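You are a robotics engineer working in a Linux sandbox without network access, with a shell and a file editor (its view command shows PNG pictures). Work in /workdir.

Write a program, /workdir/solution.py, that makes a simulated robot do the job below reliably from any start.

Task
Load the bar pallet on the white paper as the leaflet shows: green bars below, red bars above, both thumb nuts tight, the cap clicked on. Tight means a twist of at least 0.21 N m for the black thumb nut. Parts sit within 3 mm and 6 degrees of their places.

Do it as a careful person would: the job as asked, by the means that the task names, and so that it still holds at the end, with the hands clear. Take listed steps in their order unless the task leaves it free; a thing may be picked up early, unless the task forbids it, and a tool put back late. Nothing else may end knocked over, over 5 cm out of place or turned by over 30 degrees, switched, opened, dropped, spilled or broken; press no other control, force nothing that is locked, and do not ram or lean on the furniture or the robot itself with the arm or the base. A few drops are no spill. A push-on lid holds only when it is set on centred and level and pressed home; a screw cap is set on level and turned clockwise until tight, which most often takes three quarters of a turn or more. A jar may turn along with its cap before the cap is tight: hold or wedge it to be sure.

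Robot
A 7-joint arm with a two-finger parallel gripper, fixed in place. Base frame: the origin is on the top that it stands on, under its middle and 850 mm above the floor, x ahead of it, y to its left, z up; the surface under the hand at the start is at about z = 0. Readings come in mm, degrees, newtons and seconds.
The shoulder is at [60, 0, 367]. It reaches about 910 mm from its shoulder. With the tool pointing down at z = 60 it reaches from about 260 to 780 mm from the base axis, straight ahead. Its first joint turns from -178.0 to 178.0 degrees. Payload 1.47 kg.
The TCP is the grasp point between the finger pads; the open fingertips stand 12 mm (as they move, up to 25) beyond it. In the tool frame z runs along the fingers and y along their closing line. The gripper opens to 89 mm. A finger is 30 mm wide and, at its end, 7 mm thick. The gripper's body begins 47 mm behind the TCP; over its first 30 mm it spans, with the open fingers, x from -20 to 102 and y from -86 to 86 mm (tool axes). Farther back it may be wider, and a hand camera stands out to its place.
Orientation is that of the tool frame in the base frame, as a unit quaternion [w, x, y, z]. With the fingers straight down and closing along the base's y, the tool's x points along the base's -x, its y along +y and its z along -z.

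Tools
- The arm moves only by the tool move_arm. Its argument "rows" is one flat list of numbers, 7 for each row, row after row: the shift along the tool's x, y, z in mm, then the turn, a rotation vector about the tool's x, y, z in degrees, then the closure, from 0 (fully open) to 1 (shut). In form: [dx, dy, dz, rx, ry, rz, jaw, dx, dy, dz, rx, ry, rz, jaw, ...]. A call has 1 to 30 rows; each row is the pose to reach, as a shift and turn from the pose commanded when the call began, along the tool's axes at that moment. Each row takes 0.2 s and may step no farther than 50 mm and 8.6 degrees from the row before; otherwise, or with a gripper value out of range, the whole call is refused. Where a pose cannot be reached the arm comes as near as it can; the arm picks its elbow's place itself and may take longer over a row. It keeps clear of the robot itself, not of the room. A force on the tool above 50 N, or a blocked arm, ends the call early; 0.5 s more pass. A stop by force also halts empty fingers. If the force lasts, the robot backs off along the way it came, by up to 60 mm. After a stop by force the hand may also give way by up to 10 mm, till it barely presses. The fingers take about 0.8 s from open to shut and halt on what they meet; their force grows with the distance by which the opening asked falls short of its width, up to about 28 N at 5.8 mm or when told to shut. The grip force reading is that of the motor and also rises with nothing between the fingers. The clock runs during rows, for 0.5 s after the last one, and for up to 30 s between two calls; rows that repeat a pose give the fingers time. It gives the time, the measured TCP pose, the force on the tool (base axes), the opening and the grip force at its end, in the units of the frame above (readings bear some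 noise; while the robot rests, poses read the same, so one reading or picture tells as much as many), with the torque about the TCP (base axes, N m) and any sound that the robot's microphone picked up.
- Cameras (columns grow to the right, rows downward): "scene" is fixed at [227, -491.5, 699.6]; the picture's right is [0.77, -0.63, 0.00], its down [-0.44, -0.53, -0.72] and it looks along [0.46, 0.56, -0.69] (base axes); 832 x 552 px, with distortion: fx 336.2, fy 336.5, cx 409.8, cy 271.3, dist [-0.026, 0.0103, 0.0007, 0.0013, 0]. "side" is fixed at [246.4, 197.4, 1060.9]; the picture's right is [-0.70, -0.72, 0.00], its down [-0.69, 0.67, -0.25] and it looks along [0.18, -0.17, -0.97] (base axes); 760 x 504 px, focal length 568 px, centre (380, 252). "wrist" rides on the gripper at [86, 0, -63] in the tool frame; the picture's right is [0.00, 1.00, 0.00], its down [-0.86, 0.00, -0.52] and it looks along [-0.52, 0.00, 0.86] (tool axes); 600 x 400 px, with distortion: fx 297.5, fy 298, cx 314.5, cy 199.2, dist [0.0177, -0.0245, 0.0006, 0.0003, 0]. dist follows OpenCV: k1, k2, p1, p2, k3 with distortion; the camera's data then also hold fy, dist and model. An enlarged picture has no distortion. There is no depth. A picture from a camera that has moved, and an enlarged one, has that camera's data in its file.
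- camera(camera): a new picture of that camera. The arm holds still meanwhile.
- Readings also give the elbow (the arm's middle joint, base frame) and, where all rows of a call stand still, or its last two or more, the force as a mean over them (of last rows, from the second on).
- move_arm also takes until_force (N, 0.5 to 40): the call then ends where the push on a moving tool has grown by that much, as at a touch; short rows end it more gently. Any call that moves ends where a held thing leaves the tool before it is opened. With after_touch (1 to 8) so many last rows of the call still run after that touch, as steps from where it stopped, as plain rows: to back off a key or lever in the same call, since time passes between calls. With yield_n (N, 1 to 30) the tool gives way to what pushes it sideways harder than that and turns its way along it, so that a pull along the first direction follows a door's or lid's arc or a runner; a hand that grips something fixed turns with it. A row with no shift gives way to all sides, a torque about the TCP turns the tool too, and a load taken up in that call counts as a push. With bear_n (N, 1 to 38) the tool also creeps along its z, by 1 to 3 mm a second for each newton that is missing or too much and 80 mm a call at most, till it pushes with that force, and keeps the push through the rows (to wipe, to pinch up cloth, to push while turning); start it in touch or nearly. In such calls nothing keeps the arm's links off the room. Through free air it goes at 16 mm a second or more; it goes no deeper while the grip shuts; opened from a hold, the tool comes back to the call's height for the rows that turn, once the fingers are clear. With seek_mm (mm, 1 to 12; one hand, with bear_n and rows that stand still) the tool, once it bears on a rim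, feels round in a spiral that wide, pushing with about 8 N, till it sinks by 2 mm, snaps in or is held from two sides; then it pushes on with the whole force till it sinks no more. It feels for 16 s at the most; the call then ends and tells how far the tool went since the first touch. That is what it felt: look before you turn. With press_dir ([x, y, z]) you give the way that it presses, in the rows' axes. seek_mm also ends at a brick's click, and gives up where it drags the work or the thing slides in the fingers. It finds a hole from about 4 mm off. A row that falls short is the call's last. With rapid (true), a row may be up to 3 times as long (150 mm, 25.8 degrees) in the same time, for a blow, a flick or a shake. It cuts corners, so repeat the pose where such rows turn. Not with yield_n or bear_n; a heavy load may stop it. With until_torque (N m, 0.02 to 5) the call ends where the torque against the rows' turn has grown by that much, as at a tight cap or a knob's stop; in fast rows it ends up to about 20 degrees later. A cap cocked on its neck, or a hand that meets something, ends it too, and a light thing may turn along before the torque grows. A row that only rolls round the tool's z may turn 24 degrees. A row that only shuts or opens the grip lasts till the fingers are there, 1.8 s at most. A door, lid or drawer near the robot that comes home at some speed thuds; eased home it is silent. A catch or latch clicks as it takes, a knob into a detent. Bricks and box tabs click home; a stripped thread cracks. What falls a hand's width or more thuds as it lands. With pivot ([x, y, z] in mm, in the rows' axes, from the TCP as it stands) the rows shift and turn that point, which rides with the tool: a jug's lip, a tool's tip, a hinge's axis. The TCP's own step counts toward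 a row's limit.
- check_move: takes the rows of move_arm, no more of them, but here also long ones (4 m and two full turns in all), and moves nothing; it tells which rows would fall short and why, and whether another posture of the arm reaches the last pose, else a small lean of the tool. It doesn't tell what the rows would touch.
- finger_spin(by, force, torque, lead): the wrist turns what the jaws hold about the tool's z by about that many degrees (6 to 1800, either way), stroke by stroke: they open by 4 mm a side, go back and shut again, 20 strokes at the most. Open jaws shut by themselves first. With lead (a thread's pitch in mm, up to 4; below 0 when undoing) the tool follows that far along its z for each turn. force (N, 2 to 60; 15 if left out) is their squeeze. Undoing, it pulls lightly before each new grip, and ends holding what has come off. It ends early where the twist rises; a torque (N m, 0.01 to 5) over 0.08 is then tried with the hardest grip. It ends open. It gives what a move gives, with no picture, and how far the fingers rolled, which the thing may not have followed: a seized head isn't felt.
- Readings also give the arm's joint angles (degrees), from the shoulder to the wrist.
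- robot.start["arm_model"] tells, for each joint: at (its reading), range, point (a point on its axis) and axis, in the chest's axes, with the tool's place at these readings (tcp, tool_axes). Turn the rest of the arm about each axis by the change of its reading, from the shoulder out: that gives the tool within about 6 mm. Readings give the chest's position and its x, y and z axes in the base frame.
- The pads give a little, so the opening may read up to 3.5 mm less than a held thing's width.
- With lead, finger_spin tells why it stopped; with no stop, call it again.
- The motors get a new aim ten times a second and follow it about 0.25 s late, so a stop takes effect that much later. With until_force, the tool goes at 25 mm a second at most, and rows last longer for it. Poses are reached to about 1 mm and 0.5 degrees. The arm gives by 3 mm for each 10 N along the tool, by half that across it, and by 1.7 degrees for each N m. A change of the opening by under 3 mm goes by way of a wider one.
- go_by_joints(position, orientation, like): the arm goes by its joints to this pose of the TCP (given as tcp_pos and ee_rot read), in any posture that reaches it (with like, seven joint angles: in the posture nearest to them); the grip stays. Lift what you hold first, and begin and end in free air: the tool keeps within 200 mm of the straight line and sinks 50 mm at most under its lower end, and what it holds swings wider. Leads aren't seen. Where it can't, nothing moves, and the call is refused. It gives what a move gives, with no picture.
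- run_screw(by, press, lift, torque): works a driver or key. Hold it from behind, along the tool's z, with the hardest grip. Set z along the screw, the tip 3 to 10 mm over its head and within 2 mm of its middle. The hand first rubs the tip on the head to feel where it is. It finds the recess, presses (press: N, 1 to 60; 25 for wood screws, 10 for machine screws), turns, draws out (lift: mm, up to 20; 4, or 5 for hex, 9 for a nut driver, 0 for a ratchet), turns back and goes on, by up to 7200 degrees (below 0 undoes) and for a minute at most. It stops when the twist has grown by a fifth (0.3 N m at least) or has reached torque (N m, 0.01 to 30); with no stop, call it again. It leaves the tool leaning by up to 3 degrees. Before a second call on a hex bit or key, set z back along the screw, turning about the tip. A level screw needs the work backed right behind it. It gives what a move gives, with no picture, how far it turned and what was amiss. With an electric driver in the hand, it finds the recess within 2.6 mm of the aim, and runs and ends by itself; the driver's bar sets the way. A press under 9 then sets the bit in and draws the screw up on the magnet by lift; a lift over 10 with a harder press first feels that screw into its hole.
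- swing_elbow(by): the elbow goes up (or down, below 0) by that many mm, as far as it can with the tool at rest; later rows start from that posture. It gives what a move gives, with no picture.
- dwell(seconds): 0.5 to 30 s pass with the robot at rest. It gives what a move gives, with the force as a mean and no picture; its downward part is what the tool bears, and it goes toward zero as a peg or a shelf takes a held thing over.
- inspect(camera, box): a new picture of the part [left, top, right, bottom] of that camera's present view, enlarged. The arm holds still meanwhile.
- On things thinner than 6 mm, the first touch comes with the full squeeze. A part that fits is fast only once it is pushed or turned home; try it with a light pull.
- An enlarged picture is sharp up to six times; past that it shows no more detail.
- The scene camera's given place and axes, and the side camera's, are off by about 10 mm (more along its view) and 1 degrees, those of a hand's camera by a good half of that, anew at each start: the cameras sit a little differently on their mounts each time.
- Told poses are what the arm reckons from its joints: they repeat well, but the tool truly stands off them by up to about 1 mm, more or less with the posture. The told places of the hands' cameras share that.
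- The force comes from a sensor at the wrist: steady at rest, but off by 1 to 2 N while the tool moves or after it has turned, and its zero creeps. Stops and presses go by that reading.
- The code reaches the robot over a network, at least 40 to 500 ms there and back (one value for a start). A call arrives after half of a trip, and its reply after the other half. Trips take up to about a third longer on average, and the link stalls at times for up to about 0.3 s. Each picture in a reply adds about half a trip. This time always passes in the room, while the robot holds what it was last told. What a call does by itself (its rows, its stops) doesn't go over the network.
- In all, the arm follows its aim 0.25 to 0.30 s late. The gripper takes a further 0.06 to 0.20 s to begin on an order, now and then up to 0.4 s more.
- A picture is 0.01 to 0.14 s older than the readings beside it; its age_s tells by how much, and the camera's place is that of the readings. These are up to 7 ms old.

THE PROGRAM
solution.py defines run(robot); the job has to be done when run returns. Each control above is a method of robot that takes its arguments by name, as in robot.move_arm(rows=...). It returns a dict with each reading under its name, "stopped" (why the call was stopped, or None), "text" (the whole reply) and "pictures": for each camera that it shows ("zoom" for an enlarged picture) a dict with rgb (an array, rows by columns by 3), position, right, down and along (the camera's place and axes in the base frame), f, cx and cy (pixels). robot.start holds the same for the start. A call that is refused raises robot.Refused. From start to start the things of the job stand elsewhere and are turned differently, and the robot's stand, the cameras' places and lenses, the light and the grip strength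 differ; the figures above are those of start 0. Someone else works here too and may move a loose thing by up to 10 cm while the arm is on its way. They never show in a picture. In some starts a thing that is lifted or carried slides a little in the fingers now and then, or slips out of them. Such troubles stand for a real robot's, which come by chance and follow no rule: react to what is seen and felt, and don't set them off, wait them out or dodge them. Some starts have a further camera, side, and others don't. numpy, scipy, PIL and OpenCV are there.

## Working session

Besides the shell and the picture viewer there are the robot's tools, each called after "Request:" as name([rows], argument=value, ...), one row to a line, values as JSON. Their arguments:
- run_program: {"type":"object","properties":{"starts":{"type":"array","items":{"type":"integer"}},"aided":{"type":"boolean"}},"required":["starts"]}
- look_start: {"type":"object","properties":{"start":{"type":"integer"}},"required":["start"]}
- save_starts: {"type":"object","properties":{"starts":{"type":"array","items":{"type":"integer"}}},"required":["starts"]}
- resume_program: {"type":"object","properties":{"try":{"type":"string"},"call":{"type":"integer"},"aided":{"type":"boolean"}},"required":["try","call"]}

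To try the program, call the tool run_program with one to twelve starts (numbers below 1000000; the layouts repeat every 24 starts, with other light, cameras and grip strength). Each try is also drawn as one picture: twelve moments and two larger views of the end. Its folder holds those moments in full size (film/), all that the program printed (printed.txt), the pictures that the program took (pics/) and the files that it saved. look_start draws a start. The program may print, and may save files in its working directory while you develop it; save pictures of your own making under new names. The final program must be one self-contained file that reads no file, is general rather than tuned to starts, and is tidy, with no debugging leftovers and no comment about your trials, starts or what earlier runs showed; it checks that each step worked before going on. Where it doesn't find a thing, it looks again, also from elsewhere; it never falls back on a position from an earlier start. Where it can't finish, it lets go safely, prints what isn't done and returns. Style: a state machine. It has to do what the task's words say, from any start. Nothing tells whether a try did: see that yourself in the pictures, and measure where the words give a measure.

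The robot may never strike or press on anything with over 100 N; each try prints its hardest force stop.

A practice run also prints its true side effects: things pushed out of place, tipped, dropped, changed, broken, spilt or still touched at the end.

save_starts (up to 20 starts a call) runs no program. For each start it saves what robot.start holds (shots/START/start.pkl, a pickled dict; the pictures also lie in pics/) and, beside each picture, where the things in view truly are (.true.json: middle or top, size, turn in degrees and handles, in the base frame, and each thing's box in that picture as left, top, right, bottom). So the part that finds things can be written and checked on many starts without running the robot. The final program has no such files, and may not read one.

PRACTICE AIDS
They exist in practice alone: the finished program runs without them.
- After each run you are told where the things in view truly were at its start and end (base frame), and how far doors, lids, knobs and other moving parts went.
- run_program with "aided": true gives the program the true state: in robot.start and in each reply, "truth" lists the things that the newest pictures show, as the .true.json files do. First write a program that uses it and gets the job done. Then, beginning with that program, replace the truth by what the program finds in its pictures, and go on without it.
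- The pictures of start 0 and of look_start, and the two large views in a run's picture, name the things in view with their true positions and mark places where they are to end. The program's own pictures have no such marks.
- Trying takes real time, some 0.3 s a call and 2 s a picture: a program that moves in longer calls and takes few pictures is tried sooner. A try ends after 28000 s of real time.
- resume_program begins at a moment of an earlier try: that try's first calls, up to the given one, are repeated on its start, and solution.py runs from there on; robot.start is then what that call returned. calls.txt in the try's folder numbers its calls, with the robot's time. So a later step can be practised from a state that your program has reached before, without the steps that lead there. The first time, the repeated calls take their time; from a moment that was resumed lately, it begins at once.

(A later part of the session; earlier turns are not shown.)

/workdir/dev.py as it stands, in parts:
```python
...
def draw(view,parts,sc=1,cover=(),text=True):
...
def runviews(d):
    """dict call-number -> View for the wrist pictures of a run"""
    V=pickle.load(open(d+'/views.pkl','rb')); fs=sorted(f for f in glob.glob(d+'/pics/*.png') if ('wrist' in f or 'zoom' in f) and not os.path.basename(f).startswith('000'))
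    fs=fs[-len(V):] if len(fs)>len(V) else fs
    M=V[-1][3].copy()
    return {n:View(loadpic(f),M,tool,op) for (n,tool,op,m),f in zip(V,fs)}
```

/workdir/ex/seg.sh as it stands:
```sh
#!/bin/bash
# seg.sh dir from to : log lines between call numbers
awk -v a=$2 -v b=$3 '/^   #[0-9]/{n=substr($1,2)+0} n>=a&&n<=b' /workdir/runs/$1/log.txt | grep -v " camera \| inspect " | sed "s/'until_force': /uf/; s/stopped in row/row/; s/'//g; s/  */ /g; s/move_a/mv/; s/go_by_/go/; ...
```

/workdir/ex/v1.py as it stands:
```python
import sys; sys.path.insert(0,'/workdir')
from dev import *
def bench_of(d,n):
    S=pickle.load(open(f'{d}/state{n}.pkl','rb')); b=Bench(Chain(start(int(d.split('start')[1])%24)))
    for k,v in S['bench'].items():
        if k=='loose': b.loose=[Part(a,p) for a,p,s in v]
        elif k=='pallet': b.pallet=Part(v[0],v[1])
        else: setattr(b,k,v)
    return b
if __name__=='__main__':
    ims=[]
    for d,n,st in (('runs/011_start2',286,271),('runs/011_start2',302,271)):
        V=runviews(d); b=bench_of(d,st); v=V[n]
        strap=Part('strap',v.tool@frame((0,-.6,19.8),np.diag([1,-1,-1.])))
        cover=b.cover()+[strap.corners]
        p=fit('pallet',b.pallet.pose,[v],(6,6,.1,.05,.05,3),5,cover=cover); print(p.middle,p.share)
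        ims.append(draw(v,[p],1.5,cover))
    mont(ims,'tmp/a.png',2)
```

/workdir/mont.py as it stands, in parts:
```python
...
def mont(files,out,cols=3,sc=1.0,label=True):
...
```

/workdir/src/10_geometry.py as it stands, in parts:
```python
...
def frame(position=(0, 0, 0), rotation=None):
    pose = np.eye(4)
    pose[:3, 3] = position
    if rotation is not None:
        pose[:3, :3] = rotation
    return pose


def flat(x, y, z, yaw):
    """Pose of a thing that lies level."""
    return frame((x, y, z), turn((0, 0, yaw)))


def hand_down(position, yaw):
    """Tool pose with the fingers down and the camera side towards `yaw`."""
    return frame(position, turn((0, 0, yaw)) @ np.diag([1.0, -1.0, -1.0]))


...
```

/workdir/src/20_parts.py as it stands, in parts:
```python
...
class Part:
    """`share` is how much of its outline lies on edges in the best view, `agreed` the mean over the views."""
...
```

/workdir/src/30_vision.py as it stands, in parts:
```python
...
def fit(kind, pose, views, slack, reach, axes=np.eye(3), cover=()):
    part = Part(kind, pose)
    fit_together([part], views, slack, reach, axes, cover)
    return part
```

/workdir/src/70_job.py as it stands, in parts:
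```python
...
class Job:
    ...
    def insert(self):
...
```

View /workdir/tmp/a.png

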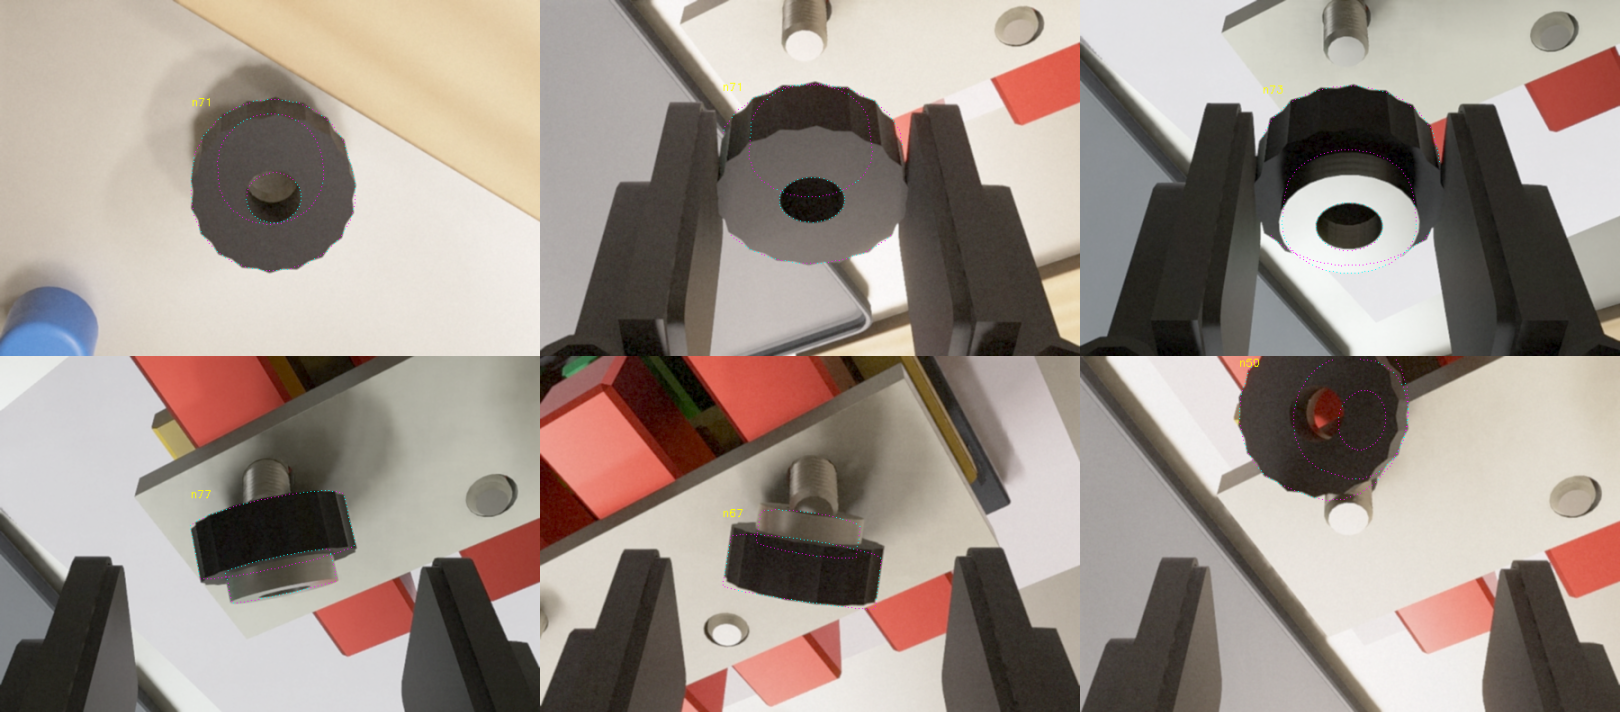

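```bash
cd /workdir; ex/seg.sh 012_start10 28 112 130 | grep -v "^ red\|^ divider\|^ strap\| mv " | head -90; n=$(grep -n "^SET_DOWN nut" runs/012_start20/log.txt | head -1 | cut -d: -f1); sed -n "$((n-20)),$((n+5))p" runs/012_start20/log.txt | grep -v "move_a\|camera" | cut -c1-150
```

```text
 mount [0.3, 2.0, -4.4, -0.0, -0.1, 0.3] pallet ([ 451.9 -219.3 -1.3] y0.1 t0.2, np.float64(0.91))
 green [ 260.5 -214.6 13.7] y90.9 t0.6 0.92 0.79
 green [ 160.6 -214.8 14.4] y90.0 t0.6 0.97 0.73
 nut [ 273.2 -398.3 10. ] y1.0 t3.9 0.93 0.77
 green [ 210.4 -214.6 14.1] y89.0 t0.8 0.97 0.7
 green [ 110.7 -214.6 14.6] y88.0 t0.6 0.92 0.82
 green [ -32.4 -344.6 10.9] y-148.3 t0.0 0.92 0.91
 pallet [ 451.9 -219.3 -1.3] y0.1 t0.2 0.91 0.68
CHOOSE 
 target green [ -32.4 -344.6 10.9] y-148.3 t0.0 0.92 tool [ -44.3 -351.9 36.3] y31.7 t0.0 cpu 0.1
APPROACH green
 #29 57s go [ 141.3 -399.9 272.4] F [-0.2 -0.1 0.1] o 88.8 [ -78 -8 -1 135 0 53 -110] 
 #30 58s go [ -44.2 -351.7 165. ] F [-0.1 -0.1 0.1] o 88.8 [ -88 -2 -19 150 -1 32 -138] 
 target green [ -32.8 -344.2 10.2] y-148.3 t0.4 0.88 tool [ -44.8 -351.6 35.5] y31.7 t0.4 cpu 0.4
PICK green
ALIGN green
 #39 72s go [ 55.4 -349.7 199.7] F [-0.1 0.1 -1.8] o 24.7 [ -88 -10 -3 152 -1 39 -137] 
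 #40 77s go [ 364.9 -354.4 200.2] F [-0.1 0. -1.7] o 24.7 [-49 10 0 128 0 43 63] 
 #41 79s go [ 451.5 -206.7 166.5] F [ 0. -0.1 -1.7] o 24.7 [-27 10 -1 134 0 36 62] 
 held [16.4 -0.2 25.1 -0. -0.2 -0.1] 0.79
 pallet True [ 185.5 -212.3 -1.3] y0.1 t0.0 0.76
ALIGN green
SET_DOWN green
 #45 85s go [ 324.7 -448.1 380. ] F [ 0.3 0. -1.9] o 24.7 [-58 8 -2 98 0 74 90] 
 held [14.2 0. 26.9 -0. -0.4 -0.1] 0.87
 #48 89s go [ 126.3 -485.8 164.5] F [ 0.1 0.2 -2. ] o 24.7 [-83 18 1 123 -1 39 92] 
CHOOSE green
SURVEY green
 #54 130s go [ 144.1 -456.8 200. ] F [-0.2 0. 0.2] o 88.3 [-79 10 -1 128 0 42 92] 
 #55 133s go [ 155.8 -347.2 379.8] F [-0.1 -0.3 0.1] o 88.3 [-72 -23 -2 131 -1 72 1] 
 #60 142s go [ 154.7 -348. 380. ] F [ 0. -0.1 0.1] o 88.3 [ -69 -23 -5 131 -2 72 -163] 
 #64 147s go [ 449.9 -219.4 380.4] F [-0.1 -0.1 0. ] o 88.3 [ -29 -6 0 115 0 71 -165] 
 #67 152s go [ 450.9 -218.3 210.2] F [0. 0. 0.1] o 88.3 [ -28 6 -1 131 0 43 -165] 
 #70 158s go [ 451.3 -218.6 210.1] F [ 0. -0.2 0. ] o 88.3 [-27 6 -3 131 0 43 0] 
 #73 162s go [ 451.2 -218.3 380. ] F [-0.2 0. 0. ] o 88.3 [-26 -6 -3 115 0 71 0] 
 mount [0.3, 2.0, -4.4, -0.0, -0.1, 0.3] pallet ([ 185.5 -212.3 -1.3] y0.1 t0.0, np.float64(0.76))
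 cap [ 293.8 -446.5 14.2] y-0.0 t0.2 1.0 0.76
 green [ 112.7 -487.6 11.2] y6.6 t0.4 0.98 0.94
 green [ 259.9 -214.4 14.4] y91.0 t0.5 0.97 0.65
 pallet [ 452.1 -218.2 -2.9] y-0.0 t0.1 0.94 0.85
 green [ 110.7 -214.1 15.1] y87.9 t0.1 0.74 0.66
 green [ 209.4 -214.1 13.9] y89.6 t0.4 0.85 0.73
 green [ 161. -214.7 15.4] y91.1 t0.4 0.72 0.52
CHOOSE green
 target green [ 161. -214.7 15.4] y91.1 t0.4 0.72 tool [ 161.7 -250.5 41.1] y-88.9 t0.4 cpu 18.6
APPROACH green
 #77 189s go [ 306.2 -234. 272.1] F [-0.1 -0.1 -0.4] o 88.3 [-44 -22 1 148 0 54 16] 
 #78 190s go [ 161.6 -249.5 165.3] F [ 0. -0.2 -0.1] o 88.3 [-66 -21 -2 168 -1 32 22] 
 target green [ 160.2 -214.6 15.5] y90.0 t0.3 0.7 tool [ 160.2 -250.7 40.7] y-90.0 t0.3 cpu 2.3
PICK green
ALIGN green
SET_DOWN green
 #87 206s go [ 155. -347.2 380.1] F [-0.1 0. -1.6] o 24.7 [-70 -23 -4 130 -1 73 -89] 
 held [-36. 0.8 26.7 0. -0. -0.2] 0.79
 #90 211s go [ 57.4 -371.3 199.6] F [ 0. 0. -1.5] o 24.7 [ -90 -6 0 147 0 39 -160] 
 #91 212s go [ 24.3 -380.1 182.1] F [ 0.6 0. -1.6] o 24.7 [-110 -2 15 146 0 36 -170] 
 #92 214s go [ -9.5 -388. 165.8] F [ 0. -0.2 -1.6] o 24.7 [-164 6 63 144 -10 34 -173] 
CHOOSE green
 target green [ 259.3 -214.8 15.8] y90.9 t0.3 0.74 tool [ 258.8 -175.5 41.1] y-89.1 t7.7 cpu 5.8
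APPROACH green
 #97 231s go [ 24.3 -379.7 182.8] F [ 0.1 -0.2 0.1] o 38.4 [-114 -2 18 146 1 36 -171] 
 #98 232s go [ 57.8 -371.1 200.5] F [-0.1 -0.1 0.2] o 38.4 [ -90 -7 0 148 0 39 -160] 
 #99 237s go [ 276.7 -192.4 200.2] F [ 0.1 -0.1 -0.2] o 38.4 [-42 -23 1 163 0 41 64] 
 #100 239s go [ 259.5 -158.2 165.3] F [-0.2 0.1 0.2] o 38.4 [-37 -28 2 175 -12 29 64] 
CHOOSE green
 target green [ 210.3 -214.3 15. ] y89.0 t0.7 0.91 tool [ 209.4 -250.3 40.4] y89.0 t0.7 cpu 12.2
APPROACH green
 #103 262s go [ 277.1 -192.7 200.6] F [ 0.1 0.1 -0.2] o 38.4 [-41 -23 0 162 0 41 64] 
 #104 267s go [ 208.3 -250.8 165.4] F [ 0. 0. -0.2] o 38.4 [ -56 -16 -4 165 -1 31 -148] 
CHOOSE green
 target green [ 110.6 -213.6 15.6] y88.0 t0.3 0.72 tool [ 109.4 -249.4 41.2] y-92.0 t0.3 cpu 20.6
APPROACH green
 #107 303s go [ 119.1 -284. 200.2] F [ 0.2 -0.1 0.2] o 38.4 [-78 -23 0 163 0 40 14] 
 #108 304s go [ 109.6 -249. 165.1] F [ 0. -0.1 0.2] o 38.4 [-78 -25 0 172 -1 33 14] 
 target green [ 110.1 -214.8 15.3] y87.9 t0.2 0.65 tool [ 108.8 -250.9 40.5] y-92.1 t0.2 cpu 2.2
PICK green
  on pin -0.0
CHOOSE strap
  target nut [416.4 409.7  11.8] y-3.6 t41.9 1.0 tool [411.  407.5  37.4] y-0.1 t10.8 cpu 0.1
APPROACH nut
   #333 514s go_by_ [358.  382.6 200.6] F [-0.3  0.2 -0.1] o 57.5  [ 52  13   0 124   0  44  60]  
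   #334 515s go_by_ [389.  396.4 164.9] F [0.  0.3 0.5] o 57.5  [ 53  18  -2 127  -9  26  59]  
   #342 522s go_by_ [389.5 399.6 164.5] F [-0.1 -0.1 -0.3] o 57.5  [ 54  18  -2 126 -10  27  61]  
  target nut [416.8 409.1  13.5] y-4.1 t41.9 0.79 tool [411.3 407.4  39.1] y-1.3 t10.5 cpu 1.7
PICK nut
ALIGN nut
SET_DOWN nut
   #349 532s go_by_ [215.3 454.5 380. ] F [ 0.1 -0.2  0. ] o 32.0  [ 63   0   8 108   0  72  90]  
  held (array([-3. , -0.2, 30.8]), [-0.816, -0.03, -0.578]) 0.7
SET_DOWN nut
```

```bash
cd /workdir && cat > ex/v6.py <<'E'
import sys; sys.path.insert(0,'/workdir'); sys.path.insert(0,'/workdir/ex')
from v1 import *
V=runviews('runs/012_start10'); v=V[44]
bar=Part('green',v.tool@frame((16.4,-.2,25.1),hand_down((0,0,0),180)[:3,:3]))
ims=[]
for pose in (flat(451.9,-219.3,-1.3,0.1),flat(185.5,-212.3,-1.3,0.1)):
    p=fit('pallet',pose,[v],(6,6,.1,.05,.05,3),5,cover=[bar.corners]); print(p.middle,p.share)
    im=draw(v,[p],1.4,[bar.corners]); ims.append((np.clip(im/255,0,1)**.6*255).astype(np.uint8))
mont(ims,'tmp/a.png',2)
E
python3 ex/v6.py
```

```text
[ 452.28 -217.93   -1.31] 0.5823170731707317
[ 185.44 -212.27   -1.3 ] 0.7625
```

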